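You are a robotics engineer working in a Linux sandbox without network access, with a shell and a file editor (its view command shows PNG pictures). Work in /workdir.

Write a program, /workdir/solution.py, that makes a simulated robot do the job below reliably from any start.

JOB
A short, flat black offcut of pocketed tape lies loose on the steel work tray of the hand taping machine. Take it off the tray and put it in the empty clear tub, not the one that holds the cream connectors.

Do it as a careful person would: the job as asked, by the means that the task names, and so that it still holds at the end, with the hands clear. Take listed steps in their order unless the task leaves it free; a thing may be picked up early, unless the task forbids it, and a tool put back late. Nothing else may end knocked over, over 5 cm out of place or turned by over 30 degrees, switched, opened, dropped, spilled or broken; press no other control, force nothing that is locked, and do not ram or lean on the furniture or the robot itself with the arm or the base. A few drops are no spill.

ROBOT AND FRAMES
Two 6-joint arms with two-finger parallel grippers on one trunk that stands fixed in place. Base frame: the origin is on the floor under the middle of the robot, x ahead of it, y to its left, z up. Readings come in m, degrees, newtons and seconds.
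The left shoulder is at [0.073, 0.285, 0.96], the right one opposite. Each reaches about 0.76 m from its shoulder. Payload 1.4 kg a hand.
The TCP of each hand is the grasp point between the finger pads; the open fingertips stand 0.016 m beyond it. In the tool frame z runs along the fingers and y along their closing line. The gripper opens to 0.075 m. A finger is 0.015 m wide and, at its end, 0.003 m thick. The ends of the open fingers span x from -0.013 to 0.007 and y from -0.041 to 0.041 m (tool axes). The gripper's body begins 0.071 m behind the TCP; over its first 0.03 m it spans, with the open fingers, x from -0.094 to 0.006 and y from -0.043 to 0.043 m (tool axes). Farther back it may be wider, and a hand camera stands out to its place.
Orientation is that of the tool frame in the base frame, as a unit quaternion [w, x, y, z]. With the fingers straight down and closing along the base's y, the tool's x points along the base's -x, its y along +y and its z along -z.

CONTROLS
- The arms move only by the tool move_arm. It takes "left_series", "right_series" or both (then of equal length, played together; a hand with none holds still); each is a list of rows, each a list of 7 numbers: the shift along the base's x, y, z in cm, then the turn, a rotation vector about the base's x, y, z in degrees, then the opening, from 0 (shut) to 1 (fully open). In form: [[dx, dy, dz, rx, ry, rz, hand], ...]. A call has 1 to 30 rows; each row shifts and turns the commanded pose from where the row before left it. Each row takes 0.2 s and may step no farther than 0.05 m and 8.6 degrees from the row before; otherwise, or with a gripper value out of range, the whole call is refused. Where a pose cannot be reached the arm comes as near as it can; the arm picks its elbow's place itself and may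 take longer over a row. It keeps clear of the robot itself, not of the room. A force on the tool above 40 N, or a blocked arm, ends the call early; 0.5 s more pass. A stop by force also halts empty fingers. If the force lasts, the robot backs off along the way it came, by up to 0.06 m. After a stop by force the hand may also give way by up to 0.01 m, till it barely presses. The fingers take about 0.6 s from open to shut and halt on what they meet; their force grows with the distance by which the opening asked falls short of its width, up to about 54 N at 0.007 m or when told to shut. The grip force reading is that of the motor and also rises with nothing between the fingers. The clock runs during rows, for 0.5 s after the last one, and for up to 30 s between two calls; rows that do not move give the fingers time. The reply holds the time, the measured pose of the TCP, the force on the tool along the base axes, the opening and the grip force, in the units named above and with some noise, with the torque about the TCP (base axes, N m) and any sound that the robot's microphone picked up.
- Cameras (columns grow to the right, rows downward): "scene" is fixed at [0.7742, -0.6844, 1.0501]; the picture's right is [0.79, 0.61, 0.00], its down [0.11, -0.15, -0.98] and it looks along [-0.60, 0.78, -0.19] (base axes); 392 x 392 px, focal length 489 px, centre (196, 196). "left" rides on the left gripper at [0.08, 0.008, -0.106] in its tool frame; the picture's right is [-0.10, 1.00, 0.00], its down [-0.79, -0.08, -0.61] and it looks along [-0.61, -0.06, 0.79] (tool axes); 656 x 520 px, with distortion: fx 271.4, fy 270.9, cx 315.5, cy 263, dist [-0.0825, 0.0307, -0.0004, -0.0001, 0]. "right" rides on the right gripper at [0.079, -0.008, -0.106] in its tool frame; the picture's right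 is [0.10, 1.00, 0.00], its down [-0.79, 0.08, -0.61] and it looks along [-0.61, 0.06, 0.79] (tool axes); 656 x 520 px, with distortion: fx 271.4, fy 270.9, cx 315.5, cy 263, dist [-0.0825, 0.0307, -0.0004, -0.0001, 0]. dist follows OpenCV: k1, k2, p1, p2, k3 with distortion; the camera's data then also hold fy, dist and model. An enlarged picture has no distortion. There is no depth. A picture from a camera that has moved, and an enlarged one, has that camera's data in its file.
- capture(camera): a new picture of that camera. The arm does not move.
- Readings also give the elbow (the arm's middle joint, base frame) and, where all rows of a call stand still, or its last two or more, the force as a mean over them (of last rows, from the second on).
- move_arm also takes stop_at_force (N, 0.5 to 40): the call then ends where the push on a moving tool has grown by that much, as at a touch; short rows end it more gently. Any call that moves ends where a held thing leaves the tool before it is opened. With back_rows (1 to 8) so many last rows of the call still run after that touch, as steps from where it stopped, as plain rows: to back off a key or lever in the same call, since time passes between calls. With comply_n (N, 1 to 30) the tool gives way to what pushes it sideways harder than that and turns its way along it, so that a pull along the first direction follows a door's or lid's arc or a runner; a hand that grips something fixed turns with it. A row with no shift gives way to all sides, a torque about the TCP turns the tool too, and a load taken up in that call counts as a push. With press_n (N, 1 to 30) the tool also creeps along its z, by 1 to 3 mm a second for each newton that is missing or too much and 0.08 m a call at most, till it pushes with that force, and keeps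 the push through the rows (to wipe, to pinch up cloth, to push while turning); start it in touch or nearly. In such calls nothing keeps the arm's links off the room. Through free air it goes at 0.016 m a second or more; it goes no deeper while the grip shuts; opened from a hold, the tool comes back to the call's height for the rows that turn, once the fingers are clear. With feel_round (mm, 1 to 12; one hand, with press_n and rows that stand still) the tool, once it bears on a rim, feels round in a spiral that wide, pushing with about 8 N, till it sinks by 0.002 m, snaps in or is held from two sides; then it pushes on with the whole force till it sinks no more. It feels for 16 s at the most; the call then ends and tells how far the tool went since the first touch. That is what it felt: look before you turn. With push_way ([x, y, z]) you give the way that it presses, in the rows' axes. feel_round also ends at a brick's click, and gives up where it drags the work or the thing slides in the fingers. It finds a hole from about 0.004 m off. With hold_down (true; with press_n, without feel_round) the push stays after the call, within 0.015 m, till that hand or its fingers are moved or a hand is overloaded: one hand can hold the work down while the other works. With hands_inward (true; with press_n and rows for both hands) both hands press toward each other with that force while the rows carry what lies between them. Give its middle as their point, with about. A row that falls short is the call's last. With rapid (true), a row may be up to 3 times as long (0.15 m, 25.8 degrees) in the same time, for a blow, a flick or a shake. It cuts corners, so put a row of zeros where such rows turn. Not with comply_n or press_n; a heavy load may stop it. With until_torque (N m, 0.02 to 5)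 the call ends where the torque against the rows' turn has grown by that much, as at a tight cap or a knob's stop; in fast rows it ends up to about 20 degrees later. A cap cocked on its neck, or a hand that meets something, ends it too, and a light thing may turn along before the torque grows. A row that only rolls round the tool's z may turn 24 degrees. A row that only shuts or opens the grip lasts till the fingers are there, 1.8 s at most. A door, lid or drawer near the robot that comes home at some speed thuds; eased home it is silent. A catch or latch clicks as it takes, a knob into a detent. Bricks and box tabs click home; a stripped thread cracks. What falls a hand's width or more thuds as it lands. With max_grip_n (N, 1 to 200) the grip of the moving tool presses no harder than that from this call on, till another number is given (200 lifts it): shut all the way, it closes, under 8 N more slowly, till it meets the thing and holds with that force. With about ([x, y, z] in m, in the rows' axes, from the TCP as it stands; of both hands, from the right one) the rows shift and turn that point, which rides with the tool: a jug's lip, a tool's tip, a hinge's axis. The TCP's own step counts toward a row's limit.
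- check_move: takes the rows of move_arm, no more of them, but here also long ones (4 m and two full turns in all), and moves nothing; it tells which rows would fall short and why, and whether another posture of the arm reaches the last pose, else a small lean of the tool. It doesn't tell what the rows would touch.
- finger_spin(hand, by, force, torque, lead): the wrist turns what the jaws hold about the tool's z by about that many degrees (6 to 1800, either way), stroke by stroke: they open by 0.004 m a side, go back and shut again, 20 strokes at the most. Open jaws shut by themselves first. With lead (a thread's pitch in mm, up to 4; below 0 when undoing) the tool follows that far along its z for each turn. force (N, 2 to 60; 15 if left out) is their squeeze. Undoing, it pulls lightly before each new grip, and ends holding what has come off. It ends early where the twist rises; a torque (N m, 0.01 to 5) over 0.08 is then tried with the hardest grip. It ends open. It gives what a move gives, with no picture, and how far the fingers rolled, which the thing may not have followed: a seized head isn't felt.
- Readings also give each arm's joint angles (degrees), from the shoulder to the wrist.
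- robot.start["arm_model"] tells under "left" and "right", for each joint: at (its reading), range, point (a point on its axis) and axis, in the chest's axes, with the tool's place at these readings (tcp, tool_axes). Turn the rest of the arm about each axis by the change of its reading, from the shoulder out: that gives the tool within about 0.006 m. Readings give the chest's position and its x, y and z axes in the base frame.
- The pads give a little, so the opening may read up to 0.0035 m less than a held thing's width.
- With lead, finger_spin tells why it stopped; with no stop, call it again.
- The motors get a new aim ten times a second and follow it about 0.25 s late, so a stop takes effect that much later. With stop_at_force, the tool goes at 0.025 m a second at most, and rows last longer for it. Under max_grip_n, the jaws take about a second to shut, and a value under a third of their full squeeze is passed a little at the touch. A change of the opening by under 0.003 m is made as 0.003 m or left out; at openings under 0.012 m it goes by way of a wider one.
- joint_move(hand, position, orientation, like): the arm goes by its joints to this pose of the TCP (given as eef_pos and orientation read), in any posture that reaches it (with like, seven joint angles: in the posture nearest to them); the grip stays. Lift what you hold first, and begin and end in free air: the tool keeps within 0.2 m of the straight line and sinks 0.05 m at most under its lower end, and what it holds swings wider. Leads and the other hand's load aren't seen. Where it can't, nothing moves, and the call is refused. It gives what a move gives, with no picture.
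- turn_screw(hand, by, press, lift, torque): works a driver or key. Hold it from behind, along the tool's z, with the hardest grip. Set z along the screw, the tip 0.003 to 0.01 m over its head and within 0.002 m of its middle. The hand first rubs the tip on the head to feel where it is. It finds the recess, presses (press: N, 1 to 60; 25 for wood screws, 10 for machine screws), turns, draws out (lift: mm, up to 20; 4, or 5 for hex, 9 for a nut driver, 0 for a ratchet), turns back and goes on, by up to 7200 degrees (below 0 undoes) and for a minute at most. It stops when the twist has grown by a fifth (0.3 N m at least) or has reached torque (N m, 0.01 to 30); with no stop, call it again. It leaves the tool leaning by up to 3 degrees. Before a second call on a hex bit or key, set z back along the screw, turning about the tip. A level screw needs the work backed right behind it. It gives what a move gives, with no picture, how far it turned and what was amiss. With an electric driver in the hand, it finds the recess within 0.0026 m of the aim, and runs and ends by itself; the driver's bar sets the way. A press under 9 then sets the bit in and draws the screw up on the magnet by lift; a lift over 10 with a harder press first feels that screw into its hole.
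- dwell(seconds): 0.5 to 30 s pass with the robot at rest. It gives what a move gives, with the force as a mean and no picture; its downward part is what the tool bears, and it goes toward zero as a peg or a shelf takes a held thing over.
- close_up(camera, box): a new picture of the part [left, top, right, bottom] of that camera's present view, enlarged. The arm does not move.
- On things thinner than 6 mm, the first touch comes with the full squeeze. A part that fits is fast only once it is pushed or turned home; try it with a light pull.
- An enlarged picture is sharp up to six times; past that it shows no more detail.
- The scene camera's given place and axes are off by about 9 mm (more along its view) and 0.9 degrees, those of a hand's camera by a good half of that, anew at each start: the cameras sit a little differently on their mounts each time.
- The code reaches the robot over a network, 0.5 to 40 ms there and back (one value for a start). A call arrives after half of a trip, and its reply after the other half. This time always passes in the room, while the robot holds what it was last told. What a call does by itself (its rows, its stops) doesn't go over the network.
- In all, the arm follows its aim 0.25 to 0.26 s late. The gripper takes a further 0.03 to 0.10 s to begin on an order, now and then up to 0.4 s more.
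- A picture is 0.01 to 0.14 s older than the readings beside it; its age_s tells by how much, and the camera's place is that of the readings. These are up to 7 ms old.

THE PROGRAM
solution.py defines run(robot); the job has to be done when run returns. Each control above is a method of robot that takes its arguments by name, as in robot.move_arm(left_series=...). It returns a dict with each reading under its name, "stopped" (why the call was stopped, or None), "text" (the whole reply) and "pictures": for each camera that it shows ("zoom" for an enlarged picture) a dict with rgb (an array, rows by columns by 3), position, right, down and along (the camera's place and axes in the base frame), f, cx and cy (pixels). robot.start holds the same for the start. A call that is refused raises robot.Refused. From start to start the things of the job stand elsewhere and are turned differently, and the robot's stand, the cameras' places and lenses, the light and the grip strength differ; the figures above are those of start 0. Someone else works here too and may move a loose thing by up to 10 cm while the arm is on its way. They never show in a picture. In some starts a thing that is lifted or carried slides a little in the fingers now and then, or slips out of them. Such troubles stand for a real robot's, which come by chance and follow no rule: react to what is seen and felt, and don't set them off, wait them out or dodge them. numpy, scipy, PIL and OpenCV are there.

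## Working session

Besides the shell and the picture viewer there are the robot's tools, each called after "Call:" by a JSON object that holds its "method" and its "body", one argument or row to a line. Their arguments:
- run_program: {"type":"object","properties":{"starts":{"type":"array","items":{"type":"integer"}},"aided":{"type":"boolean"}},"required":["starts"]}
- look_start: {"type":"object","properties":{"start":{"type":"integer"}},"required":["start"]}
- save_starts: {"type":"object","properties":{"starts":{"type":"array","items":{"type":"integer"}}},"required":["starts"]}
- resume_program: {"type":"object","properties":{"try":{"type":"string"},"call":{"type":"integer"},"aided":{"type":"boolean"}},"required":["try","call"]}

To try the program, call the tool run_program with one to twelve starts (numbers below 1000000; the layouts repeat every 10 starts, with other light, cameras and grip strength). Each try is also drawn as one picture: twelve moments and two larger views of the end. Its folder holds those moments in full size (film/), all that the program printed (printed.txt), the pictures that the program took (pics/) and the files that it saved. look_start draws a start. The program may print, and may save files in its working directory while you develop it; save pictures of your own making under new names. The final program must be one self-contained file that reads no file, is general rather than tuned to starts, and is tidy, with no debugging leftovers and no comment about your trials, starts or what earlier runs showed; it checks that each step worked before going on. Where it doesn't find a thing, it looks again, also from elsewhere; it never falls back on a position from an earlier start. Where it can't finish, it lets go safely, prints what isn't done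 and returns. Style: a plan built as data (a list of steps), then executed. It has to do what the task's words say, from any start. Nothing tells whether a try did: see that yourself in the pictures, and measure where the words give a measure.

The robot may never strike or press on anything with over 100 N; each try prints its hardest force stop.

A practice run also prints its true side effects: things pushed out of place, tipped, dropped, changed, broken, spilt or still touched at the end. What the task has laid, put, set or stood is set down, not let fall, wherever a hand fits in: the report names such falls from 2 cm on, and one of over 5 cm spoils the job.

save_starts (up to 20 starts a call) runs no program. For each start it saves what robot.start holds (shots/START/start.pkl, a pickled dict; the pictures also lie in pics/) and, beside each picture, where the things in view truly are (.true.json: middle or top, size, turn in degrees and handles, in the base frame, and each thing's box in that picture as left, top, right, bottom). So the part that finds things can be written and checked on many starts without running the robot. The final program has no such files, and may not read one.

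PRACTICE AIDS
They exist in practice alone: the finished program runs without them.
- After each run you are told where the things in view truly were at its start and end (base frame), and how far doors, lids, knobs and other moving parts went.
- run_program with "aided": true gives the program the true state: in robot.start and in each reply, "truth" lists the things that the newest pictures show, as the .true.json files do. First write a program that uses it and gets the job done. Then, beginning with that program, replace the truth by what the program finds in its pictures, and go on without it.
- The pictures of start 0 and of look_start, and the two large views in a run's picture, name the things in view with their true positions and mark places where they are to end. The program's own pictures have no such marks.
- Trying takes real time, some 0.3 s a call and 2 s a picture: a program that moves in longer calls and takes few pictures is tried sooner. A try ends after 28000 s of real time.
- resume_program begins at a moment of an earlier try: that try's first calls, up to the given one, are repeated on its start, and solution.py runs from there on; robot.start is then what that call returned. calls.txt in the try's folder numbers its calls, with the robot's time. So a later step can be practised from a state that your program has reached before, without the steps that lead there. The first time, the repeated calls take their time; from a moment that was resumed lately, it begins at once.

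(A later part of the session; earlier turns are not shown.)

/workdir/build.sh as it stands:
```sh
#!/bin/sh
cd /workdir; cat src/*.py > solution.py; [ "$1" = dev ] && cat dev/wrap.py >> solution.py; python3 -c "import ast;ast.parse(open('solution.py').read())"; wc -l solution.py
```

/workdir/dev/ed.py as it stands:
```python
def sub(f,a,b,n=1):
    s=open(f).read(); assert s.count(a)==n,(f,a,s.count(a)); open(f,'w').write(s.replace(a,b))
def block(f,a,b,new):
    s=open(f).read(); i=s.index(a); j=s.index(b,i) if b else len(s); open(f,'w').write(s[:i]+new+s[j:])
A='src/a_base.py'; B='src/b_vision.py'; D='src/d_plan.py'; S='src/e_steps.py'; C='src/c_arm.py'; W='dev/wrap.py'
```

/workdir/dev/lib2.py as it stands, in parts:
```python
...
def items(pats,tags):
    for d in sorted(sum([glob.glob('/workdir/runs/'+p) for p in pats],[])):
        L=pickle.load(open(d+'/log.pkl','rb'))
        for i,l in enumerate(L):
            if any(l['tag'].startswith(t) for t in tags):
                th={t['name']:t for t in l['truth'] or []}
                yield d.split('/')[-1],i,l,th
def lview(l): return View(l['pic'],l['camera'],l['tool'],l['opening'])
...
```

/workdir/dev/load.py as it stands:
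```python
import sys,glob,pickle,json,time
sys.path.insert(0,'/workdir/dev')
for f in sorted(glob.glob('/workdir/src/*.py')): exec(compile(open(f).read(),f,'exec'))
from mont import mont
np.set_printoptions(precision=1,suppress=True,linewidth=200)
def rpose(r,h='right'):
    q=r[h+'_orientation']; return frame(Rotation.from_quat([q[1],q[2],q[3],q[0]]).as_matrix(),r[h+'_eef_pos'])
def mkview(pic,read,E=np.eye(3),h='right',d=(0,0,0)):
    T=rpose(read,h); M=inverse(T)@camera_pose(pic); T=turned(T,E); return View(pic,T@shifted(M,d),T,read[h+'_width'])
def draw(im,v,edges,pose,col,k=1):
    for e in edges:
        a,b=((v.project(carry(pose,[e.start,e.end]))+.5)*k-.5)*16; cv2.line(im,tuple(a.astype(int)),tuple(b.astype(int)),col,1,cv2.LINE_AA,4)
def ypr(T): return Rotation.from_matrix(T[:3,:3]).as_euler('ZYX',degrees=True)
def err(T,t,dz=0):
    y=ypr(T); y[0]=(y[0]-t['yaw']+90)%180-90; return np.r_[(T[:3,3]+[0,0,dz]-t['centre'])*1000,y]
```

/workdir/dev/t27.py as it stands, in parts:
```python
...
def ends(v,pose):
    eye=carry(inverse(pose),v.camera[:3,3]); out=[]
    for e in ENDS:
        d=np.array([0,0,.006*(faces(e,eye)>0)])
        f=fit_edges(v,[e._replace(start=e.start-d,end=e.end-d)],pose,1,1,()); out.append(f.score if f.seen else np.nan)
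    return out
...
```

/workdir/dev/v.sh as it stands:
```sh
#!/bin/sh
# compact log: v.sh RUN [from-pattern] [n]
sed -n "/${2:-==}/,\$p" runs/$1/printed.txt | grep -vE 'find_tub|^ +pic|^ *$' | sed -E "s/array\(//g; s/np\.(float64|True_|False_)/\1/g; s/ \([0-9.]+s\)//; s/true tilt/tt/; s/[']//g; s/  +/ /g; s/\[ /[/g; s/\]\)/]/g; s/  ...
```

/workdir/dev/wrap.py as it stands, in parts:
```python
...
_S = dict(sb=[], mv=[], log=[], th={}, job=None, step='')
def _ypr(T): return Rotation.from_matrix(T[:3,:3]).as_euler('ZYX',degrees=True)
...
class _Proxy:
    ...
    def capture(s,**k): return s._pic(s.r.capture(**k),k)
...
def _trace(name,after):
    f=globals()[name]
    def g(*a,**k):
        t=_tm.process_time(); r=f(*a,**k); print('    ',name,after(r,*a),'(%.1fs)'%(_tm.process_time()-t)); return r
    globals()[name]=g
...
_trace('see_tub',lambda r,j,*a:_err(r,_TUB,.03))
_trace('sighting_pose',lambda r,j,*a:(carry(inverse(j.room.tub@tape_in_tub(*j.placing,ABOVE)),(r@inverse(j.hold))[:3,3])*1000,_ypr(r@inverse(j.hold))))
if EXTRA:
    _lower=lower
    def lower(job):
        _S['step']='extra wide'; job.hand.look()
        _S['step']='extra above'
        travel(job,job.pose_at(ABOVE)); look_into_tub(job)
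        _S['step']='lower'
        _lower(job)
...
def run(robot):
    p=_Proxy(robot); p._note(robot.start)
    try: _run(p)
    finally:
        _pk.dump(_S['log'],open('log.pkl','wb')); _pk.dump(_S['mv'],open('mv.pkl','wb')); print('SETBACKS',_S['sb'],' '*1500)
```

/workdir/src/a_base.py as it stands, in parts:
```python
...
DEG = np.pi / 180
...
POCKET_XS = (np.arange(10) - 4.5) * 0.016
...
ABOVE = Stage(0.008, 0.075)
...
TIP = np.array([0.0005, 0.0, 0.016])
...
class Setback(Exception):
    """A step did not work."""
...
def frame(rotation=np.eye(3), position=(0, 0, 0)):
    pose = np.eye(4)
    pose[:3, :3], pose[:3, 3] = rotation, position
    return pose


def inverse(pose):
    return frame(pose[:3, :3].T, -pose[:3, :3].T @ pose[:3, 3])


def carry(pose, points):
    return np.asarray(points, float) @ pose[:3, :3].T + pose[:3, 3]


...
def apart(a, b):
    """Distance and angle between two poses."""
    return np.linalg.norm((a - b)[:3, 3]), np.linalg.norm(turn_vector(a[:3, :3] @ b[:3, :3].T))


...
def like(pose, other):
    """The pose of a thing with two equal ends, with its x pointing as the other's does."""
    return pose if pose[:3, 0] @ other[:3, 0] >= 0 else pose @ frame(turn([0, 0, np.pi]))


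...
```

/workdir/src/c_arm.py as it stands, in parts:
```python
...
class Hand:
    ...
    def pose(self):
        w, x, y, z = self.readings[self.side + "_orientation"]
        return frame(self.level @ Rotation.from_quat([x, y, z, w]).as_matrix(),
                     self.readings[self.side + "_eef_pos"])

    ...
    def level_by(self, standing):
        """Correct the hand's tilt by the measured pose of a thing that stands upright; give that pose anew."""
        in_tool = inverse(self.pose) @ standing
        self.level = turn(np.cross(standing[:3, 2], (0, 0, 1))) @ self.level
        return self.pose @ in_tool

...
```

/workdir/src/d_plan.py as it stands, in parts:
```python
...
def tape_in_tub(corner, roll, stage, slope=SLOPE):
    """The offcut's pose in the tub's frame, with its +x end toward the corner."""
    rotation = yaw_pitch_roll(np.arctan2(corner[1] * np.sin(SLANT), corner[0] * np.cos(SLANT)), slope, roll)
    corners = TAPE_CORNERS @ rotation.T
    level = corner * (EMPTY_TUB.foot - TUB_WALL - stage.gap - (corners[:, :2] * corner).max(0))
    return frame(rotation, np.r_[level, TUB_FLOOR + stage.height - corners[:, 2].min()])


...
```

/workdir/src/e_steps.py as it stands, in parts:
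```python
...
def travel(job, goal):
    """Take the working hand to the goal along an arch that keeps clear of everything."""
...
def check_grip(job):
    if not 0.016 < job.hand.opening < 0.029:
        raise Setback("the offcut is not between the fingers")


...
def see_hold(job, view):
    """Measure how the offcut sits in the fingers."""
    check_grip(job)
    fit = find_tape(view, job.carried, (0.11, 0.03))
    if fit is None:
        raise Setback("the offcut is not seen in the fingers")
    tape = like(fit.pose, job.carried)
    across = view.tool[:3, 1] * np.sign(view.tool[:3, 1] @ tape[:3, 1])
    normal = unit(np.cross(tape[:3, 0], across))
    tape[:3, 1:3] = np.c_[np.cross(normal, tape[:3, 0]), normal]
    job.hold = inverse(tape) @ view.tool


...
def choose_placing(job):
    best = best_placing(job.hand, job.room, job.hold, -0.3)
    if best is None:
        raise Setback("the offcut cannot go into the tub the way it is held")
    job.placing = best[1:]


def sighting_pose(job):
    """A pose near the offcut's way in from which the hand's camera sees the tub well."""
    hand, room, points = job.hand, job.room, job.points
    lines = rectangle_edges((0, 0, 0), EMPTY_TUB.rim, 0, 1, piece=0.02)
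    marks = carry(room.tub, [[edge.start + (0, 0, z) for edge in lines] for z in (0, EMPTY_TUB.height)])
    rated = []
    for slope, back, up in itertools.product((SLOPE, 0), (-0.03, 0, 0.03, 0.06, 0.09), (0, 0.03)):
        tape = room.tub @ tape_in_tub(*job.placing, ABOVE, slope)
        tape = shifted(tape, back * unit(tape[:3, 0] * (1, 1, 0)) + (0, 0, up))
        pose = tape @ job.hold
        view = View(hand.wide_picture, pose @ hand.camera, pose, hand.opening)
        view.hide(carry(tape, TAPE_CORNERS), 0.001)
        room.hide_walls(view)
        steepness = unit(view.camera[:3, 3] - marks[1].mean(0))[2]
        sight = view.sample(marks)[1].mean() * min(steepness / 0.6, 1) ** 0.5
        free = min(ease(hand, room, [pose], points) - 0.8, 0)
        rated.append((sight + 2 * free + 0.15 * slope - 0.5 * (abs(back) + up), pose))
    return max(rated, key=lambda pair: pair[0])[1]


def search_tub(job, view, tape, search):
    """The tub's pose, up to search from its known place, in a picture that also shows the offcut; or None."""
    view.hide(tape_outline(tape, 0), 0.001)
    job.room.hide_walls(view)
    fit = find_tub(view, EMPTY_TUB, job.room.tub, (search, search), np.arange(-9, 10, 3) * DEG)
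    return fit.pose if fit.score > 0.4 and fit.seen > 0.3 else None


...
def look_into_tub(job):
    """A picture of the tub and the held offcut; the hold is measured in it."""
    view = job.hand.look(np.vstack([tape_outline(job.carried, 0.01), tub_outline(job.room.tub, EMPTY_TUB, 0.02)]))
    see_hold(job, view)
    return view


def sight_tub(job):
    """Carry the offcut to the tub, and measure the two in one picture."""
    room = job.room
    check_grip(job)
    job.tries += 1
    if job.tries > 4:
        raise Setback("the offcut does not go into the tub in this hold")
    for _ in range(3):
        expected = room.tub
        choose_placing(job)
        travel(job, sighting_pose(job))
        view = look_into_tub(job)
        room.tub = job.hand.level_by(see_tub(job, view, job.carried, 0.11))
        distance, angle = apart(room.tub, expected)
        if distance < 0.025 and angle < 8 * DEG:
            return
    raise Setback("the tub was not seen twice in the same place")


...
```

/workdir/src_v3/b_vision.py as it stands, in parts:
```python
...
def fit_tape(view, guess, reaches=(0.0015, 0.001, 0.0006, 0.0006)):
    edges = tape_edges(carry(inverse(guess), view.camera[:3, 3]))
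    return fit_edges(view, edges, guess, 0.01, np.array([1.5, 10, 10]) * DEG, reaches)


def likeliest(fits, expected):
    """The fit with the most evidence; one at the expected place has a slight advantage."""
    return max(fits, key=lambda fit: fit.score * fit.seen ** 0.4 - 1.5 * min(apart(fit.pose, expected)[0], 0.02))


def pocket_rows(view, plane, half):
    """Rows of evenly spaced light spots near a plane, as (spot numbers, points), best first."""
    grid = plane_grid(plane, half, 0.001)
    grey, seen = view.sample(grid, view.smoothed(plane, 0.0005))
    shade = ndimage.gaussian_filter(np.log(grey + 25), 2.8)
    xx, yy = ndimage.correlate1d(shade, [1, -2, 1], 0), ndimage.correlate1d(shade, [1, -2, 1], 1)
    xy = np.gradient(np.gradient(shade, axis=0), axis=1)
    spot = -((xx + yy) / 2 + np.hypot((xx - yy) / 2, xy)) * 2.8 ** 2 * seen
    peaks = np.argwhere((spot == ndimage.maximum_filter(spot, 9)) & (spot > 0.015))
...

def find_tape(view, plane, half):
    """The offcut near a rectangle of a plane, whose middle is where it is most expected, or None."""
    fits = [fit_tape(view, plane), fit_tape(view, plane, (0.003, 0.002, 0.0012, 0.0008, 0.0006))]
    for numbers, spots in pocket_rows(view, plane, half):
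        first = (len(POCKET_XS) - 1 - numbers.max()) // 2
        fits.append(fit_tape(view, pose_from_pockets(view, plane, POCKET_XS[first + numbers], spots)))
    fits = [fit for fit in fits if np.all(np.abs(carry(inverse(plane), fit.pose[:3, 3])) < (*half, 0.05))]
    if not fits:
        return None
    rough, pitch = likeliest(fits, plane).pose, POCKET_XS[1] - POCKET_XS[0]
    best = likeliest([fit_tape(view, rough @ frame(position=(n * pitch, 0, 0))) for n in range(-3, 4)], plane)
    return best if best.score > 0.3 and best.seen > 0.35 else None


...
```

```bash
cd /workdir; cat > dev/t28.py <<'E'
import pickle,numpy as np
np.set_printoptions(precision=2,suppress=True,linewidth=200)
D=pickle.load(open('dev/ends.pkl','rb'))
for tag in ('line ','lift ','carry','lower','seat ','check'):
    S=[R for d,i,t,R in D if t==tag]; S=np.array(S)
    tr=S[:,3,2:]; fa=np.delete(S,3,1)[:,:,2:]
    print(tag,len(S),'true ends seen',np.isfinite(tr).mean(0),'none',np.isnan(tr).all(1).sum(),'pct',np.nanpercentile(tr,[0,5,25,50]),'false',np.nanpercentile(fa,[50,90,99,100]))
def test(name,f):
    m=np.array([f(R)[3]-np.delete(f(R),3).max() for d,i,t,R in D]); o=np.argsort(m)
    print(name,np.sort(m)[:14],np.median(m).round(2),[(D[k][0][-2:],D[k][1]) for k in o[:5]])
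test('old',lambda R:R[:,0]*R[:,1]**.4)
test('sum',lambda R:(R[:,0]-.2)*R[:,1])
for w in (.1,.2,.3,.5):
    test('old+ends %.1f'%w,lambda R:R[:,0]*R[:,1]**.4+w*np.nansum(R[:,2:]-.25,1))
    test('sum+ends %.1f'%w,lambda R:(R[:,0]-.2)*R[:,1]+w*np.nansum(R[:,2:]-.25,1))
test('ends',lambda R:np.nansum(R[:,2:]-.25,1))
for d,i,t,R in D:
    if d.endswith('74') and i in(11,12,25): print(R.T)
E
python3 dev/t28.py
```

```text
line  72 true ends seen [0.72 0.46] none 1 pct [0.   0.27 0.57 0.65] false [0.01 0.46 0.7  0.71]
lift  23 true ends seen [0.22 1.  ] none 0 pct [0.   0.   0.   0.44] false [0.03 0.65 0.7  0.74]
carry 28 true ends seen [0.18 1.  ] none 0 pct [0.   0.   0.   0.12] false [0.03 0.56 0.71 0.72]
lower 24 true ends seen [0.17 1.  ] none 0 pct [0.   0.   0.   0.12] false [0.02 0.57 0.67 0.69]
seat  23 true ends seen [0.17 1.  ] none 0 pct [0.   0.   0.12 0.24] false [0.02 0.56 0.66 0.67]
check 20 true ends seen [0.05 1.  ] none 0 pct [0.   0.   0.15 0.29] false [0.   0.05 0.39 0.46]
old [-0.03 -0.03 -0.02 -0.01 -0.   -0.   -0.    0.    0.    0.01  0.01  0.01  0.01  0.01] 0.05 [('74', 11), ('74', 25), ('74', 33), ('45', 12), ('51', 6)]
sum [-0.02 -0.01 -0.   -0.   -0.   -0.    0.    0.    0.    0.    0.    0.01  0.01  0.01] 0.03 [('45', 12), ('56', 11), ('68', 15), ('45', 22), ('55', 6)]
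old+ends 0.1 [-0.06 -0.06 -0.04 -0.04 -0.04 -0.02 -0.02 -0.01 -0.01 -0.   -0.   -0.   -0.    0.  ] 0.08 [('43', 14), ('56', 11), ('42', 8), ('57', 6), ('53', 9)]
sum+ends 0.1 [-0.08 -0.07 -0.06 -0.05 -0.03 -0.03 -0.03 -0.01 -0.01 -0.01 -0.01 -0.01 -0.   -0.  ] 0.07 [('43', 14), ('56', 11), ('42', 8), ('53', 9), ('45', 22)]
old+ends 0.2 [-0.16 -0.16 -0.1  -0.1  -0.08 -0.08 -0.05 -0.04 -0.04 -0.03 -0.03 -0.02 -0.02 -0.02] 0.1 [('43', 14), ('56', 11), ('53', 9), ('42', 8), ('57', 6)]
sum+ends 0.2 [-0.18 -0.17 -0.12 -0.11 -0.11 -0.07 -0.05 -0.04 -0.04 -0.04 -0.04 -0.03 -0.03 -0.03] 0.09 [('43', 14), ('56', 11), ('53', 9), ('42', 8), ('51', 7)]
old+ends 0.3 [-0.27 -0.25 -0.17 -0.16 -0.15 -0.13 -0.09 -0.08 -0.08 -0.07 -0.07 -0.06 -0.06 -0.05] 0.12 [('43', 14), ('56', 11), ('53', 9), ('51', 7), ('42', 8)]
sum+ends 0.3 [-0.29 -0.27 -0.2  -0.18 -0.17 -0.11 -0.1  -0.09 -0.08 -0.08 -0.08 -0.07 -0.06 -0.06] 0.11 [('43', 14), ('56', 11), ('51', 7), ('53', 9), ('42', 8)]
old+ends 0.5 [-0.48 -0.44 -0.33 -0.31 -0.27 -0.21 -0.21 -0.18 -0.16 -0.16 -0.13 -0.12 -0.12 -0.11] 0.16 [('43', 14), ('56', 11), ('51', 7), ('53', 9), ('42', 8)]
sum+ends 0.5 [-0.49 -0.46 -0.36 -0.32 -0.28 -0.23 -0.21 -0.19 -0.18 -0.16 -0.16 -0.13 -0.13 -0.13] 0.14 [('43', 14), ('56', 11), ('51', 7), ('53', 9), ('42', 8)]
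ends [-1.04 -0.96 -0.84 -0.68 -0.66 -0.61 -0.56 -0.51 -0.51 -0.49 -0.48 -0.48 -0.45 -0.45] 0.09 [('43', 14), ('56', 11), ('51', 7), ('53', 9), ('57', 7)]
[[0.42 0.47 0.54 0.61 0.6  0.67 0.76]
 [0.78 0.85 0.72 0.66 0.61 0.52 0.45]
 [0.01 0.    nan  nan  nan  nan  nan]
 [ nan 0.   0.   0.71 0.01 0.02 0.01]]
[[0.39 0.43 0.5  0.55 0.56 0.59 0.62]
 [0.77 0.85 0.72 0.65 0.61 0.52 0.45]
 [0.01 0.01  nan  nan  nan  nan  nan]
 [ nan 0.01 0.   0.12 0.09 0.   0.03]]
[[0.41 0.43 0.52 0.6  0.58 0.65 0.74]
 [0.75 0.87 0.76 0.67 0.6  0.51 0.44]
 [0.   0.03  nan  nan  nan  nan  nan]
 [ nan 0.   0.   0.71 0.03 0.03 0.05]]
```

```bash
cd /workdir; cat > dev/t29.py <<'E'
exec(open('/workdir/dev/lib2.py').read())
for d in sorted(glob.glob('/workdir/runs/0*')):
    try: L=pickle.load(open(d+'/log.pkl','rb'))
    except Exception as e: continue
    out=[]
    for i,l in enumerate(L):
        th={t['name']:t for t in l['truth'] or []}
        if l.get('held') and 'tape sample' in th and l['hold'] is not None:
            p=carry(l['hold'],TIP)*1000; out.append('%s%d:%.0f,%.0f/%.0f'%(l['tag'][0],i,p[0],p[2],ypr(l['hold'])[1]))
    print(d[-11:],*out)
E
python3 dev/t29.py | cut -c1-230; grep -l "left the tool" runs/*/printed.txt
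```

```text
/002_start6
/003_start6
/004_start7
/006_start7
/007_start0
/007_start2
/007_start3
/007_start5
/007_start8
/007_start9
/008_start6 l6:0,-3/0 b7:0,-2/-0 l8:0,-2/-0 l9:0,-2/-0
/008_start9 l6:0,-2/8 b7:32,1/7 b8:-0,-0/8 b9:-0,0/8 b10:-1,-0/8 l18:0,-2/8 b19:1,-5/8 b20:2,-5/8 b21:1,-5/8 b22:1,-5/8 l30:-0,-2/8 b31:1,-7/8 b32:1,-7/8 l33:1,-6/8 l34:0,-4/8
009_start20 l6:-0,-2/16 b7:2,1/17 l8:1,1/18 s9:1,1/18 s10:1,0/14
009_start21 l6:18,-2/8 b7:20,2/6 b8:20,1/7 b9:19,2/11 l16:0,-2/16 b17:2,2/15 b18:2,1/15 b19:1,1/15 l26:-0,-3/0 b27:-1,-1/-1 l28:-1,-1/-1 s29:-2,1/-2
009_start22 l10:0,-1/24 b11:-1,1/23 l12:-1,1/23
009_start23 l6:-18,-2/16 b7:-22,0/14 l14:-18,-2/16 b15:-20,1/15 l22:-18,-2/16 b23:-21,0/15 l30:-18,-2/16 b31:-20,0/14 l38:-18,-2/16 b39:-22,-0/15 l46:-18,-2/16 b47:-20,0/14 l54:-18,-2/16 b55:-20,0/15 l62:-18,-2/16 b63:-21,0/14 l70
009_start24 l6:-8,-2/-8 b7:-7,4/-12 l8:-7,4/-12 s9:-7,4/-12
009_start25 l14:0,-1/24 b15:1,3/23 l16:1,3/23 s17:-1,2/24 s18:-1,2/16 l26:-0,-1/24 b27:9,-8/23 b28:9,-8/23 l29:9,-9/23 l37:-0,-2/16 b38:7,-7/15 l39:8,-7/15 s40:7,-7/15
009_start27 l6:-8,-2/8 b7:-9,-0/8 l8:-9,-0/8 s9:-10,-1/8
009_start28 l6:-18,-1/24 b7:-15,2/23 l8:-15,2/23 s9:-15,2/27 s10:-16,2/22 s11:-16,1/20 l18:-18,-2/16 b19:-14,-5/16 l20:-14,-6/16 s21:-14,-6/16 s22:-14,-6/13
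010_start31 l13:-40,-2/11 c14:-41,0/9 e15:-41,-0/9 e16:-41,-0/9 e17:-41,-0/9 e18:-41,-0/9 l19:-41,-0/9 s20:-41,-0/10 c21:-41,-0/10 l22:-41,-0/10 s23:-41,-0/10 c24:-41,-0/10 l32:-20,-3/0 c33:-22,-1/-1 e34:-23,-0/-3 e35:-23,-0/-3 e3
010_start32 l7:-40,-1/21 l15:-20,-2/16 c16:-21,1/15 e17:-21,1/16 e18:-21,1/16 e19:-21,1/16 e20:-21,1/16 l21:-21,1/16 s22:-21,0/16
010_start33 l7:-30,-2/16 c8:-31,1/16 e9:-31,1/15 e10:-31,1/15 e11:-31,1/15 e12:-31,1/15 l13:-31,1/15 s14:-31,0/16 c15:-31,0/13 c16:-31,0/13 c17:-31,-0/13 l18:-31,0/13 s19:-31,-0/13 c20:-31,-0/11 l21:-31,-0/11 s22:-31,-0/11 l42:-20
010_start35 l10:-30,-2/6 c11:-31,-0/5 e12:-31,-1/5 e13:-31,-1/5 e14:-31,-1/5 e15:-31,-1/5 l16:-31,-1/5 s17:-31,-1/5
010_start38 l14:-10,-1/26 c15:-10,3/25 e16:-10,3/25 e17:-10,3/25 e18:-10,3/25 e19:-10,3/25 l20:-10,3/25 s21:-10,2/26
011_start41 l7:-40,-2/11 c8:-40,-1/10 e9:-40,-1/11 e10:-40,-1/11 l11:-40,-1/11 s12:-40,-1/11
011_start42 l7:-40,-2/11 c8:-39,-0/11 e9:-40,-1/10 e10:-40,-1/10 l11:-40,-1/11 s12:-39,-1/10
011_start43 l13:-30,-1/21 c14:-31,0/20 e15:-31,0/20 e16:-31,0/20 l17:-31,0/20 s18:-31,0/21
011_start44 l7:-30,-2/16 c8:-30,-0/17 e9:-30,-1/17 e10:-30,-1/17 l11:-30,-0/15 s12:-30,-0/15
011_start45 l7:-30,-2/11 c8:-30,-1/11 e9:-30,-1/11 e10:-30,-1/11 l11:-31,-1/11 c12:-31,-1/21 e13:-15,0/12 e14:-15,0/12 l15:-31,-0/12 s16:-31,-0/12 c17:-31,-0/8 e18:-31,0/5 e19:-31,0/5 l20:-31,0/5 s21:-31,0/5
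011_start48 l7:-0,-2/16 c8:0,2/15 e9:1,2/15 e10:1,2/15 l11:0,2/15 s12:0,2/15
012_start50 l6:-0,-2/11 c7:0,1/11 l8:-1,1/11 s9:-0,2/11
012_start51 l6:-40,-2/16 c7:-41,0/16 l8:-42,0/16 s9:-42,0/16
012_start52 l6:-40,-2/16 c7:-41,1/16 l8:-41,0/16 s9:-41,0/16
012_start53 l6:-20,-1/21 c7:-21,1/21 l8:-22,1/17 s9:-21,1/17
012_start54 l6:-30,-2/6 c7:-31,-0/6 c8:-31,-0/6 l9:-31,-0/6 s10:-31,0/6
012_start55 l6:-40,-2/16 c7:-41,0/15 l8:-41,0/15 s9:-41,0/15
012_start56 l11:-30,-2/16 c12:-30,1/15 l13:-30,1/15 s14:-30,1/15
012_start57 l6:-20,-2/16 c7:-19,0/15 l8:-20,1/15 s9:-20,1/12
012_start58 l6:0,-1/21 c7:2,2/20 l14:-30,-2/6 c15:-31,-0/6 l16:-31,-1/7 s17:-31,-1/7
012_start59 l6:0,-2/6 c7:1,0/6 l8:1,0/6 s9:1,0/6
013_start64 l19:-40,-2/6 c20:-38,-1/6 l21:-38,-1/7 s22:-38,-1/6
013_start65 l19:-10,-2/11 c20:-10,2/8 l21:-10,2/8 s22:-10,2/8
014_start68 l12:-30,-2/6 c13:-31,-1/6 l14:-31,-1/6 s15:-31,-1/6
014_start74 l11:-40,-3/0 c12:-90,-0/0 l13:-90,-0/0 s14:-90,-1/0 c15:-90,-1/-0 l16:-90,-1/0 s17:-90,-1/0 c18:-90,-1/-0 l25:-40,-3/0 c26:-88,0/-0 l33:-40,-3/0 c34:-40,-0/-1 l35:-40,-0/-1 s36:-40,-1/-0
runs/008_start9/printed.txt
runs/010_start32/printed.txt
```

```bash
cd /workdir; grep -nE 'close_up|capture' runs/014_start74/calls.txt | awk -F: '{printf "%d:%s  ", NR-1, $2}' | sed 's/ s close_up//g; s/ s capture//g'; echo; cat > solution.py <<'E'
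def run(robot):
    robot.capture(camera="right")
E
```

```text
0:3 6.5  1:4 6.7  2:5 10.1  3:8 20.9  4:11 27.9  5:12 28.1  6:13 31.3  7:15 36.7  8:16 37.4  9:18 39.7  10:22 43.8  11:28 54.0  12:30 57.5  13:33 62.5  14:38 69.8  15:42 75.9  16:45 81.3  17:50 88.8  18:54 95.7  19:63 115.2  20:64 115.3  21:65 119.2  22:67 124.6  23:69 127.0  24:71 129.0  25:77 139.7  26:79 142.8  27:89 163.4  28:90 163.5  29:91 167.1  30:93 172.6  31:95 174.9  32:97 176.6  33:103 187.2  34:105 189.9  35:108 194.7  36:113 201.5  37:117 206.8  
```

Call:
{"method": "resume_program", "body": {
  "try": "014_start74",
  "call": 77,
  "aided": true
}}

```text
start 74: the program ran to its end; ended at 140 s after 1 calls; force stops 0; side effects: tape sample is still touched; picture: runs/015_start74/film.png
truly, at the start (base frame, m): tape sample middle [0.45, -0.093, 0.739], turned -90.0 degrees; near hand taper reject tub middle [0.567, -0.099, 0.766], turned 104.0 degrees; near hand taper feed button middle [0.248, -0.09, 0.718], slid to -0.0 (shut 0.0, open 0.004); bent-pin connector middle [0.468, 0.057, 0.747], turned -83.0 degrees; bent-pin connector middle [0.468, 0.095, 0.747], turned -84.0 degrees; connector middle [0.463, 0.136, 0.747], turned -84.0 degrees; connector feed tub middle [0.49, 0.117, 0.758], turned -86.0 degrees; connector middle [0.461, 0.175, 0.747], turned -77.0 degrees; bent-pin connector middle [0.519, 0.06, 0.747], turned -95.0 degrees; bent-pin connector middle [0.516, 0.099, 0.747], turned -91.0 degrees; connector middle [0.512, 0.14, 0.747], turned -86.0 degrees; connector middle [0.511, 0.178, 0.747], turned -77.0 degrees
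truly, at the end (base frame, m): tape sample middle [0.457, -0.099, 0.816], turned -88.0 degrees; near hand taper reject tub middle [0.545, -0.143, 0.766], turned 108.0 degrees; bent-pin connector middle [0.468, 0.057, 0.747], turned -83.0 degrees; bent-pin connector middle [0.519, 0.06, 0.747], turned -95.0 degrees; bent-pin connector middle [0.468, 0.095, 0.747], turned -84.0 degrees; bent-pin connector middle [0.516, 0.099, 0.747], turned -91.0 degrees; connector feed tub middle [0.49, 0.117, 0.758], turned -86.0 degrees; connector middle [0.463, 0.136, 0.747], turned -84.0 degrees; connector middle [0.512, 0.14, 0.747], turned -86.0 degrees; near hand taper feed button middle [0.248, -0.09, 0.718], slid to -0.0 (shut 0.0, open 0.004); connector middle [0.461, 0.175, 0.747], turned -77.0 degrees
truly, parts that move: near hand taper feed button slides from 0 (shut) to 4 (open) mm: -0 at the start, -0 to -0 on the way, -0 at the end
```

Call:
{"method": "resume_program", "body": {
  "try": "014_start74",
  "call": 89,
  "aided": true
}}

```text
start 74: the program ran to its end; ended at 163 s after 1 calls; force stops 0; side effects: near taper spare tub was pushed out of place; picture: runs/016_start74/film.png
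truly, at the start (base frame, m): tape sample middle [0.45, -0.093, 0.739], turned -90.0 degrees; near hand taper reject tub middle [0.567, -0.099, 0.766], turned 104.0 degrees; near hand taper feed button middle [0.248, -0.09, 0.718], slid to -0.0 (shut 0.0, open 0.004); bent-pin connector middle [0.468, 0.057, 0.747], turned -83.0 degrees; bent-pin connector middle [0.468, 0.095, 0.747], turned -84.0 degrees; connector middle [0.463, 0.136, 0.747], turned -84.0 degrees; connector feed tub middle [0.49, 0.117, 0.758], turned -86.0 degrees; connector middle [0.461, 0.175, 0.747], turned -77.0 degrees; bent-pin connector middle [0.519, 0.06, 0.747], turned -95.0 degrees; bent-pin connector middle [0.516, 0.099, 0.747], turned -91.0 degrees; connector middle [0.512, 0.14, 0.747], turned -86.0 degrees; connector middle [0.511, 0.178, 0.747], turned -77.0 degrees
truly, at the end (base frame, m): tape sample middle [0.458, -0.11, 0.739], turned -87.0 degrees; near hand taper reject tub middle [0.55, -0.15, 0.766], turned 110.0 degrees; bent-pin connector middle [0.468, 0.057, 0.747], turned -83.0 degrees; bent-pin connector middle [0.519, 0.06, 0.747], turned -95.0 degrees; bent-pin connector middle [0.468, 0.095, 0.747], turned -84.0 degrees; bent-pin connector middle [0.516, 0.099, 0.747], turned -91.0 degrees; connector feed tub middle [0.49, 0.117, 0.758], turned -86.0 degrees; near hand taper feed button middle [0.248, -0.09, 0.718], slid to -0.0 (shut 0.0, open 0.004); connector middle [0.463, 0.136, 0.747], turned -84.0 degrees; connector middle [0.512, 0.14, 0.747], turned -86.0 degrees; connector middle [0.461, 0.175, 0.747], turned -77.0 degrees; connector middle [0.511, 0.178, 0.747], turned -77.0 degrees; near hand taper sealing head middle [0.33, 0.58, 0.774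], slid to -0.0 (shut 0.0, open 0.011)
truly, parts that move: near hand taper feed button slides from 0 (shut) to 4 (open) mm: -0 at the start, -0 to -0 on the way, -0 at the end; near hand taper sealing head slides from 0 (shut) to 11 (open) mm: -0 at the start, -0 to -0 on the way, -0 at the end
```

```bash
cd /workdir; python3 - <<'E'
exec(open('dev/ed.py').read())
block(B,'def likeliest','def pocket_rows','''def likeliest(fits, expected, advantage=0.03):
    """The fit with the most evidence; one at the expected place has an advantage."""
    return max(fits, key=lambda fit: fit.score * fit.seen ** 0.4
               - advantage * min(apart(fit.pose, expected)[0] / 0.02, 1))


''')
sub(B,'def find_tape(view, plane, half):','def find_tape(view, plane, half, advantage=0.03):')
sub(B,'''    rough, pitch = likeliest(fits, plane).pose, POCKET_XS[1] - POCKET_XS[0]
    best = likeliest([fit_tape(view, rough @ frame(position=(n * pitch, 0, 0))) for n in range(-3, 4)], plane)
''','''    rough, pitch = likeliest(fits, plane, advantage).pose, POCKET_XS[1] - POCKET_XS[0]
    fits = [fit_tape(view, rough @ frame(position=(n * pitch, 0, 0))) for n in range(-3, 4)]
    best = likeliest(fits, plane, advantage)
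''')
sub(S,'''    """Measure how the offcut sits in the fingers."""
    check_grip(job)
    fit = find_tape(view, job.carried, (0.11, 0.03))
    if fit is None:
''','''    """Measure how the offcut sits in the fingers; its pockets look alike, so the last measure counts much."""
    check_grip(job)
    fit = find_tape(view, job.carried, (0.11, 0.03), advantage=0.1)
    if fit is None or apart(fit.pose, job.carried)[0] > 0.035:
''')
sub(S,'''def sighting_pose(job):
    """A pose near the offcut's way in from which the hand's camera sees the tub well."""''','''def sighting_poses(job):
    """Poses near the offcut's way in from which the hand's camera sees the tub well, the best first."""''')
sub(S,'''    return max(rated, key=lambda pair: pair[0])[1]
''','''    rated.sort(key=lambda pair: -pair[0])
    return [pose for score, pose in rated if score > rated[0][0] - 0.35]
''')
block(S,'''    for _ in range(3):
        expected = room.tub''','def lower(job)','''    misses = 0
    for _ in range(4):
        choose_placing(job)
        poses = sighting_poses(job)
        travel(job, poses[3 * misses % len(poses)])
        tub = search_tub(job, look_into_tub(job), job.carried, 0.11)
        if tub is None:
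            misses += 1
            continue
        expected, room.tub = room.tub, job.hand.level_by(tub)
        distance, angle = apart(room.tub, expected)
        if distance < 0.025 and angle < 8 * DEG:
            return
    raise Setback("the tub was not seen twice in the same place")


''')
w=open(W).read()
w=w.replace("_trace('sighting_pose',lambda r,j,*a:(carry(inverse(j.room.tub@tape_in_tub(*j.placing,ABOVE)),(r@inverse(j.hold))[:3,3])*1000,_ypr(r@inverse(j.hold))))","_trace('sighting_poses',lambda r,j,*a:(len(r),carry(inverse(j.room.tub@tape_in_tub(*j.placing,ABOVE)),(r[0]@inverse(j.hold))[:3,3])*1000,_ypr(r[0]@inverse(j.hold))))")
w=w.replace("print('SETBACKS',_S['sb'],' '*1500)","print('-'*1500); print('SETBACKS',_S['sb'])")
open(W,'w').write(w)
E
cat > dev/t30.py <<'E'
exec(open('/workdir/dev/lib2.py').read())
rng=np.random.default_rng(0); res={}
for d,i,l,th in items(['01[1-4]*'],['lift','carry','lower','seat']):
    if 'tape sample' not in th: continue
    v=lview(l); g=l['tool']@inverse(l['hold'])
    if d.endswith('74') and carry(l['hold'],TIP)[0]<-.07: g=g@frame(position=(-.05,0,0))
    if d.endswith('45') and i in (13,14): continue
    f=find_tape(v,g,(.11,.03),.1); e=(np.array(th['tape sample']['centre'])-f.pose[:3,3])@f.pose[:3,0]
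    if abs(e)>.012 or apart(like(f.pose,g),g)[0]>.008: print('off',d,i,round(e*1000),round(apart(like(f.pose,g),g)[0]*1000))
    if l['tag'][0] in 'c':
      for s in (-.01,-.007,.007,.01):
        k=find_tape(v,like(f.pose,g)@frame(position=(s,0,.004)),(.11,.03),.1); res.setdefault(s,[]).append(k is not None and apart(k.pose,f.pose)[0]<.004)
print({s:np.mean(r).round(2) for s,r in res.items()})
E
python3 dev/t30.py; ./build.sh dev; grep -n '^HEM' solution.py
```

```text
{-0.01: np.float64(0.89), -0.007: np.float64(1.0), 0.007: np.float64(1.0), 0.01: np.float64(0.82)}
1386 solution.py
1354:HEM=2
```

```bash
cd /workdir; dev/v.sh 014_start68 '== choose' 40 | grep -E -B1 'GAP|HEM|drag|best_hold|mv r 18'| cut -c1-150
```

```text
Setback in choose a hold: hem in
HEM [49. 0. 0.]
--
== choose a hold
GAP [29.8]
 best_hold ([28.8, -0. , 13.5], [180., 6., 180.])
```

Call:
{"method": "run_program", "body": {
  "starts": [74,75,84,76],
  "aided": true
}}

```text
start 74: the program ran to its end; ended at 138 s after 67 calls; force stops 0; side effects: none; picture: runs/017_start74/film.png
truly, at the start (base frame, m): tape sample middle [0.45, -0.093, 0.739], turned -90.0 degrees; near hand taper reject tub middle [0.567, -0.099, 0.766], turned 104.0 degrees; near hand taper feed button middle [0.248, -0.09, 0.718], slid to -0.0 (shut 0.0, open 0.004); bent-pin connector middle [0.468, 0.057, 0.747], turned -83.0 degrees; bent-pin connector middle [0.468, 0.095, 0.747], turned -84.0 degrees; connector middle [0.463, 0.136, 0.747], turned -84.0 degrees; connector feed tub middle [0.49, 0.117, 0.758], turned -86.0 degrees; connector middle [0.461, 0.175, 0.747], turned -77.0 degrees; bent-pin connector middle [0.519, 0.06, 0.747], turned -95.0 degrees; bent-pin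 connector middle [0.516, 0.099, 0.747], turned -91.0 degrees; connector middle [0.512, 0.14, 0.747], turned -86.0 degrees; connector middle [0.511, 0.178, 0.747], turned -77.0 degrees
truly, at the end (base frame, m): tape sample middle [0.569, -0.103, 0.762], turned 75.0 degrees; near hand taper reject tub middle [0.568, -0.104, 0.766], turned 105.0 degrees; bent-pin connector middle [0.468, 0.057, 0.747], turned -83.0 degrees; bent-pin connector middle [0.519, 0.06, 0.747], turned -95.0 degrees; bent-pin connector middle [0.468, 0.095, 0.747], turned -84.0 degrees; bent-pin connector middle [0.516, 0.099, 0.747], turned -91.0 degrees; connector feed tub middle [0.49, 0.117, 0.758], turned -86.0 degrees; near hand taper feed button middle [0.248, -0.09, 0.718], slid to -0.0 (shut 0.0, open 0.004); connector middle [0.463, 0.136, 0.747], turned -84.0 degrees; connector middle [0.512, 0.14, 0.747], turned -86.0 degrees; connector middle [0.461, 0.175, 0.747], turned -77.0 degrees; connector middle [0.511, 0.178, 0.747], turned -77.0 degrees; near hand taper sealing head middle [0.33, 0.58, 0.774], slid to -0.0 (shut 0.0, open 0.011)
truly, parts that move: near hand taper feed button slides from 0 (shut) to 4 (open) mm: -0 at the start, -0 to -0 on the way, -0 at the end; near hand taper sealing head slides from 0 (shut) to 11 (open) mm: -0 at the start, -0 to -0 on the way, -0 at the end
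release it
      mv r 3 t=129.0 cmd [0. 0. 0.] [0. 0. 0.] pos [572.2 -75.5 785.6] F [-3.0, -0.4, 1.2] w 34.6 0.1  
      mv r 9 t=131.3 cmd [ 2.3  1.  82.9] [ 0.4 -0.8  0. ] pos [570.6 -77.7 847.3] F [0.5, 0.7, -1.7] w 34.6 0.0  
      mv r 3 t=132.5 cmd [ 0.8  4.5 10.9] [ 0.9 -0.9  0.3] pos [572.5 -74.6 860.3] F [-0.7, -0.1, -2.7] w 34.6 0.0  
== check that it lies in the tub
    pic 23 [120, 0, 645, 416]
     find_tape ('err[ 5.1 -2.  -4.6  1.1 13.7  1. ] true tilt 14', '0.69 0.70') (0.3s)
     find_tub ('err[ 4.4 -3.  -4.6  0.5  0.2  0.3] true tilt 0', '0.51 0.68') (0.4s)
     see_tub err[ 4.4 -3.  -4.6  0.5  0.2  0.3] true tilt 0 (0.4s)
     lies_in (np.True_, 'low wall -0.5 z 3.9 | high wall -0.9 z 41.9..48.1 | ypr [150.7  13.7   1. ]') (0.0s)
      mv r 19 t=137.7 cmd [-137.1  -16.9   91.1] [  1.9  28.9 -72.2] pos [437.3 -91.6 955.3] F [-0.3, -1.2, -2.2] w 34.6 0.0  
Done: the offcut lies in the empty tub.
----------------------------------------------------------------------------------------------------------------------------------------------------------------------------------------------------------------------------------------------------------------------------------------------------------------------------------------------------------------------------------------------------------------------------------------------------------------------------------------------------------------------------------------------------------------------------------------------------------------------------------------------------------------------------------------------------------------------------------------------------------------------------------------------------------------------------------------------------------------------------------------------------------------------------------------------------------------------------------------------------------------------------------------------------------------------------------------------------------------------------------------------------------------------------------------------------------------------------------------------------------------------------------------------------------------------------------------------------------------------------------------------------------------------------------------------------------------------------------------------------------------------------------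--------------------------
SETBACKS ['hem in', 'no hold on the offcut leaves the hand enough room']

start 75: the program ran to its end; ended at 165 s after 84 calls; force stops 0; side effects: none; picture: runs/017_start75/film.png
truly, at the start (base frame, m): tape sample middle [0.464, -0.087, 0.739], turned -105.0 degrees; near hand taper reject tub middle [0.579, -0.079, 0.766], turned -101.0 degrees; near hand taper feed button middle [0.248, -0.04, 0.718], slid to -0.0 (shut 0.0, open 0.004); bent-pin connector middle [0.468, 0.114, 0.747], turned -83.0 degrees; bent-pin connector middle [0.468, 0.152, 0.747], turned -84.0 degrees; connector middle [0.463, 0.193, 0.747], turned -84.0 degrees; connector feed tub middle [0.49, 0.174, 0.758], turned -86.0 degrees; connector middle [0.461, 0.232, 0.747], turned -77.0 degrees; bent-pin connector middle [0.519, 0.117, 0.747], turned -95.0 degrees; bent-pin connector middle [0.516, 0.156, 0.747], turned -91.0 degrees; connector middle [0.512, 0.197, 0.747], turned -86.0 degrees; connector middle [0.511, 0.235, 0.747], turned -77.0 degrees
truly, at the end (base frame, m): tape sample middle [0.578, -0.081, 0.762], turned -131.0 degrees; near hand taper reject tub middle [0.577, -0.082, 0.766], turned -101.0 degrees; bent-pin connector middle [0.468, 0.114, 0.747], turned -83.0 degrees; bent-pin connector middle [0.519, 0.117, 0.747], turned -95.0 degrees; bent-pin connector middle [0.468, 0.152, 0.747], turned -84.0 degrees; bent-pin connector middle [0.516, 0.156, 0.747], turned -91.0 degrees; connector feed tub middle [0.49, 0.174, 0.758], turned -86.0 degrees; near hand taper feed button middle [0.248, -0.04, 0.718], slid to -0.0 (shut 0.0, open 0.004); connector middle [0.463, 0.193, 0.747], turned -84.0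 degrees; connector middle [0.512, 0.197, 0.747], turned -86.0 degrees; connector middle [0.461, 0.232, 0.747], turned -77.0 degrees; connector middle [0.511, 0.235, 0.747], turned -77.0 degrees
truly, parts that move: near hand taper feed button slides from 0 (shut) to 4 (open) mm: -0 at the start, -0 to -0 on the way, -0 at the end
 0. 0.] pos [592.8 -46.1 800.8] F [-1.1, -0.1, 2.1] w 34.1 0.1  
      mv r 8 t=159.7 cmd [ 4.5  2.5 74.7] [ 0.7 -1.2  0. ] pos [592.4 -47.3 850.7] F [1.5, 0.1, -1.5] w 34.1 0.1  
      mv r 3 t=160.8 cmd [ 0.2  1.6 10.9] [ 0.3 -0.7  0.1] pos [594.  -45.4 864.2] F [1.8, 0.7, -1.4] w 34.1 0.1  
== check that it lies in the tub
    pic 29 [113, 0, 638, 416]
     find_tape ('err[ 3.7  5.1  7.7  1.2 13.7 -0.6] true tilt 14', '0.64 0.70') (0.3s)
     find_tub ('err[ 2.   4.4  7.2  1.3 -0.6  0.4] true tilt 0', '0.67 0.64') (0.4s)
     see_tub err[ 2.   4.4  7.2  1.3 -0.6  0.4] true tilt 0 (0.4s)
     lies_in (np.True_, 'low wall -0.8 z 4.4 | high wall -0.1 z 42.4..48.5 | ypr [149.9  13.7  -0.6]') (0.0s)
      mv r 16 t=165.3 cmd [-152.2   15.7   93.1] [ 15.8  34.7 -43.4] pos [445.5 -32.6 960.9] F [0.5, -0.2, -2.2] w 34.1 0.0  
Done: the offcut lies in the empty tub.
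------------------------------------------------------------------------------------------------------------------------------------------------------------------------------------------------------------------------------------------------------------------------------------------------------------------------------------------------------------------------------------------------------------------------------------------------------------------------------------------------------------------------------------------------------------------------------------------------------------------------------------------------------------------------------------------------------------------------------------------------------------------------------------------------------------------------------------------------------------------------------------------------------------------------------------------------------------------------------------------------------------------------------------------------------------------------------------------------------------------------------------------------------------------------------------------------------------------------------------------------------------------------------------------------------------------------------------------------------------------------------------------------------------------------------------------------------------------------------------------------------------------------------------------------------------
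SETBACKS ['hem in', 'no hold on the offcut leaves the hand enough room', 'no hold on the offcut leaves the hand enough room']

start 84: the program ran to its end; ended at 137 s after 70 calls; force stops 0; side effects: none; picture: runs/017_start84/film.png
truly, at the start (base frame, m): tape sample middle [0.45, -0.093, 0.739], turned -90.0 degrees; near hand taper reject tub middle [0.567, -0.099, 0.766], turned 104.0 degrees; near hand taper feed button middle [0.248, -0.09, 0.718], slid to -0.0 (shut 0.0, open 0.004); bent-pin connector middle [0.468, 0.057, 0.747], turned -83.0 degrees; bent-pin connector middle [0.468, 0.095, 0.747], turned -84.0 degrees; connector middle [0.463, 0.136, 0.747], turned -84.0 degrees; connector middle [0.461, 0.175, 0.747], turned -77.0 degrees; connector feed tub middle [0.49, 0.117, 0.758], turned -86.0 degrees; bent-pin connector middle [0.519, 0.06, 0.747], turned -95.0 degrees; bent-pin connector middle [0.516, 0.099, 0.747], turned -91.0 degrees; connector middle [0.512, 0.14, 0.747], turned -86.0 degrees; connector middle [0.511, 0.178, 0.747], turned -77.0 degrees
truly, at the end (base frame, m): tape sample middle [0.567, -0.1, 0.762], turned 74.0 degrees; near hand taper reject tub middle [0.566, -0.102, 0.766], turned 104.0 degrees; bent-pin connector middle [0.468, 0.057, 0.747], turned -83.0 degrees; bent-pin connector middle [0.519, 0.06, 0.747], turned -95.0 degrees; bent-pin connector middle [0.468, 0.095, 0.747], turned -84.0 degrees; bent-pin connector middle [0.516, 0.099, 0.747], turned -91.0 degrees; connector feed tub middle [0.49, 0.117, 0.758], turned -86.0 degrees; near hand taper feed button middle [0.248, -0.09, 0.718], slid to -0.0 (shut 0.0, open 0.004); connector middle [0.463, 0.136, 0.747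], turned -84.0 degrees; connector middle [0.512, 0.14, 0.747], turned -86.0 degrees; connector middle [0.461, 0.175, 0.747], turned -77.0 degrees; connector middle [0.511, 0.178, 0.747], turned -77.0 degrees; near hand taper sealing head middle [0.33, 0.58, 0.774], slid to -0.0 (shut 0.0, open 0.011)
truly, parts that move: near hand taper feed button slides from 0 (shut) to 4 (open) mm: -0 at the start, -0 to -0 on the way, -0 at the end; near hand taper sealing head slides from 0 (shut) to 11 (open) mm: -0 at the start, -0 to -0 on the way, -0 at the end
)
== release it
      mv r 3 t=128.8 cmd [0. 0. 0.] [0. 0. 0.] pos [570.7 -74.3 787. ] F [-2.9, -1.8, 0.9] w 34.4 0.1  
      mv r 8 t=131.0 cmd [ 3.   1.4 81.6] [ 0.5 -1.  -0. ] pos [569.7 -75.6 849.5] F [1.3, 1.6, -1.4] w 34.4 0.0  
      mv r 3 t=132.1 cmd [0.5 2.3 8.7] [ 0.4 -0.6  0.1] pos [571.3 -74.5 859.4] F [0.9, -0.7, -1.1] w 34.4 0.1  
== check that it lies in the tub
    pic 23 [108, 0, 633, 416]
     find_tape ('err[ 4.6 -3.  -4.8  1.  14.   0.8] true tilt 14', '0.70 0.70') (0.3s)
     find_tub ('err[ 3.9 -3.6 -4.1 -0.2  0.3 -0.2] true tilt 0', '0.54 0.66') (0.4s)
     see_tub err[ 3.9 -3.6 -4.1 -0.2  0.3 -0.2] true tilt 0 (0.4s)
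     lies_in (np.True_, 'low wall -0.8 z 2.9 | high wall -0.4 z 41.5..47.7 | ypr [151.2  14.    0.8]') (0.0s)
      mv r 19 t=137.2 cmd [-137.4  -22.8   91.5] [  1.6  28.3 -71.6] pos [436.2 -95.8 953.7] F [1.1, -0.4, -2.0] w 34.4 0.1  
Done: the offcut lies in the empty tub.
------------------------------------------------------------------------------------------------------------------------------------------------------------------------------------------------------------------------------------------------------------------------------------------------------------------------------------------------------------------------------------------------------------------------------------------------------------------------------------------------------------------------------------------------------------------------------------------------------------------------------------------------------------------------------------------------------------------------------------------------------------------------------------------------------------------------------------------------------------------------------------------------------------------------------------------------------------------------------------------------------------------------------------------------------------------------------------------------------------------------------------------------------------------------------------------------------------------------------------------------------------------------------------------------------------------------------------------------------------------------------------------------------------------------------------------------------------------------------------------------------------------------------------------------------------
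SETBACKS ['hem in', 'no hold on the offcut leaves the hand enough room']

start 76: the program ran to its end; ended at 132 s after 69 calls; force stops 0; side effects: none; picture: runs/017_start76/film.png
truly, at the start (base frame, m): tape sample middle [0.429, -0.084, 0.739], turned -63.0 degrees; near hand taper reject tub middle [0.556, -0.096, 0.766], turned -80.0 degrees; near hand taper feed button middle [0.248, -0.09, 0.718], slid to -0.0 (shut 0.0, open 0.004); bent-pin connector middle [0.468, 0.062, 0.747], turned -83.0 degrees; bent-pin connector middle [0.468, 0.1, 0.747], turned -84.0 degrees; connector middle [0.463, 0.141, 0.747], turned -84.0 degrees; connector middle [0.461, 0.18, 0.747], turned -77.0 degrees; connector feed tub middle [0.49, 0.122, 0.758], turned -86.0 degrees; bent-pin connector middle [0.519, 0.065, 0.747], turned -95.0 degrees; bent-pin connector middle [0.516, 0.104, 0.747], turned -91.0 degrees; connector middle [0.512, 0.145, 0.747], turned -86.0 degrees; connector middle [0.511, 0.183, 0.747], turned -77.0 degrees
truly, at the end (base frame, m): tape sample middle [0.555, -0.096, 0.762], turned 129.0 degrees; near hand taper reject tub middle [0.553, -0.094, 0.766], turned -81.0 degrees; bent-pin connector middle [0.468, 0.062, 0.747], turned -83.0 degrees; bent-pin connector middle [0.519, 0.065, 0.747], turned -95.0 degrees; bent-pin connector middle [0.468, 0.1, 0.747], turned -84.0 degrees; bent-pin connector middle [0.516, 0.104, 0.747], turned -91.0 degrees; connector feed tub middle [0.49, 0.122, 0.758], turned -86.0 degrees; near hand taper feed button middle [0.248, -0.09, 0.718], slid to -0.0 (shut 0.0, open 0.004); connector middle [0.463, 0.141, 0.747], turned -84.0 degrees; connector middle [0.512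, 0.145, 0.747], turned -86.0 degrees; connector middle [0.461, 0.18, 0.747], turned -77.0 degrees; connector middle [0.511, 0.183, 0.747], turned -77.0 degrees
truly, parts that move: near hand taper feed button slides from 0 (shut) to 4 (open) mm: -0 at the start, -0 to -0 on the way, -0 at the end
= release it
      mv r 3 t=124.6 cmd [0. 0. 0.] [0. 0. 0.] pos [ 572.6 -121.8  790.9] F [2.0, 1.4, 0.6] w 34.0 0.0  
      mv r 8 t=126.7 cmd [ 5.   2.  81.9] [ 0.5 -1.3  0. ] pos [ 569.  -122.8  846.2] F [0.7, -0.5, -1.4] w 34.0 0.1  
      mv r 4 t=128.0 cmd [ 3.7  0.9 13.7] [ 1.1 -1.3 -0.2] pos [ 573.6 -121.9  861.6] F [5.8, 2.8, 0.0] w 34.0 0.0  
== check that it lies in the tub
    pic 23 [63, 0, 588, 416]
     find_tape ('err[ 2.6  2.3  0.3 -1.2 13.5 -0.7] true tilt 14', '0.64 0.59') (0.4s)
     find_tub ('err[ 3.   1.4  0.3 -0.4 -0.2 -0.2] true tilt 0', '0.58 0.63') (0.4s)
     see_tub err[ 3.   1.4  0.3 -0.4 -0.2 -0.2] true tilt 0 (0.4s)
     lies_in (np.True_, 'low wall -0.3 z 4.3 | high wall -1.2 z 41.6..47.7 | ypr [29.2 13.5 -0.7]') (0.0s)
      mv r 14 t=132.2 cmd [-130.    31.7   94.7] [ 2.7 24.  52.4] pos [445.7 -88.4 957.9] F [0.2, -0.4, -2.5] w 34.0 0.0  
Done: the offcut lies in the empty tub.
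------------------------------------------------------------------------------------------------------------------------------------------------------------------------------------------------------------------------------------------------------------------------------------------------------------------------------------------------------------------------------------------------------------------------------------------------------------------------------------------------------------------------------------------------------------------------------------------------------------------------------------------------------------------------------------------------------------------------------------------------------------------------------------------------------------------------------------------------------------------------------------------------------------------------------------------------------------------------------------------------------------------------------------------------------------------------------------------------------------------------------------------------------------------------------------------------------------------------------------------------------------------------------------------------------------------------------------------------------------------------------------------------------------------------------------------------------------------------------------------------------------------------------------------------------------
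SETBACKS ['hem in', 'the right arm was stopped: stopped in row 7 (right']
```

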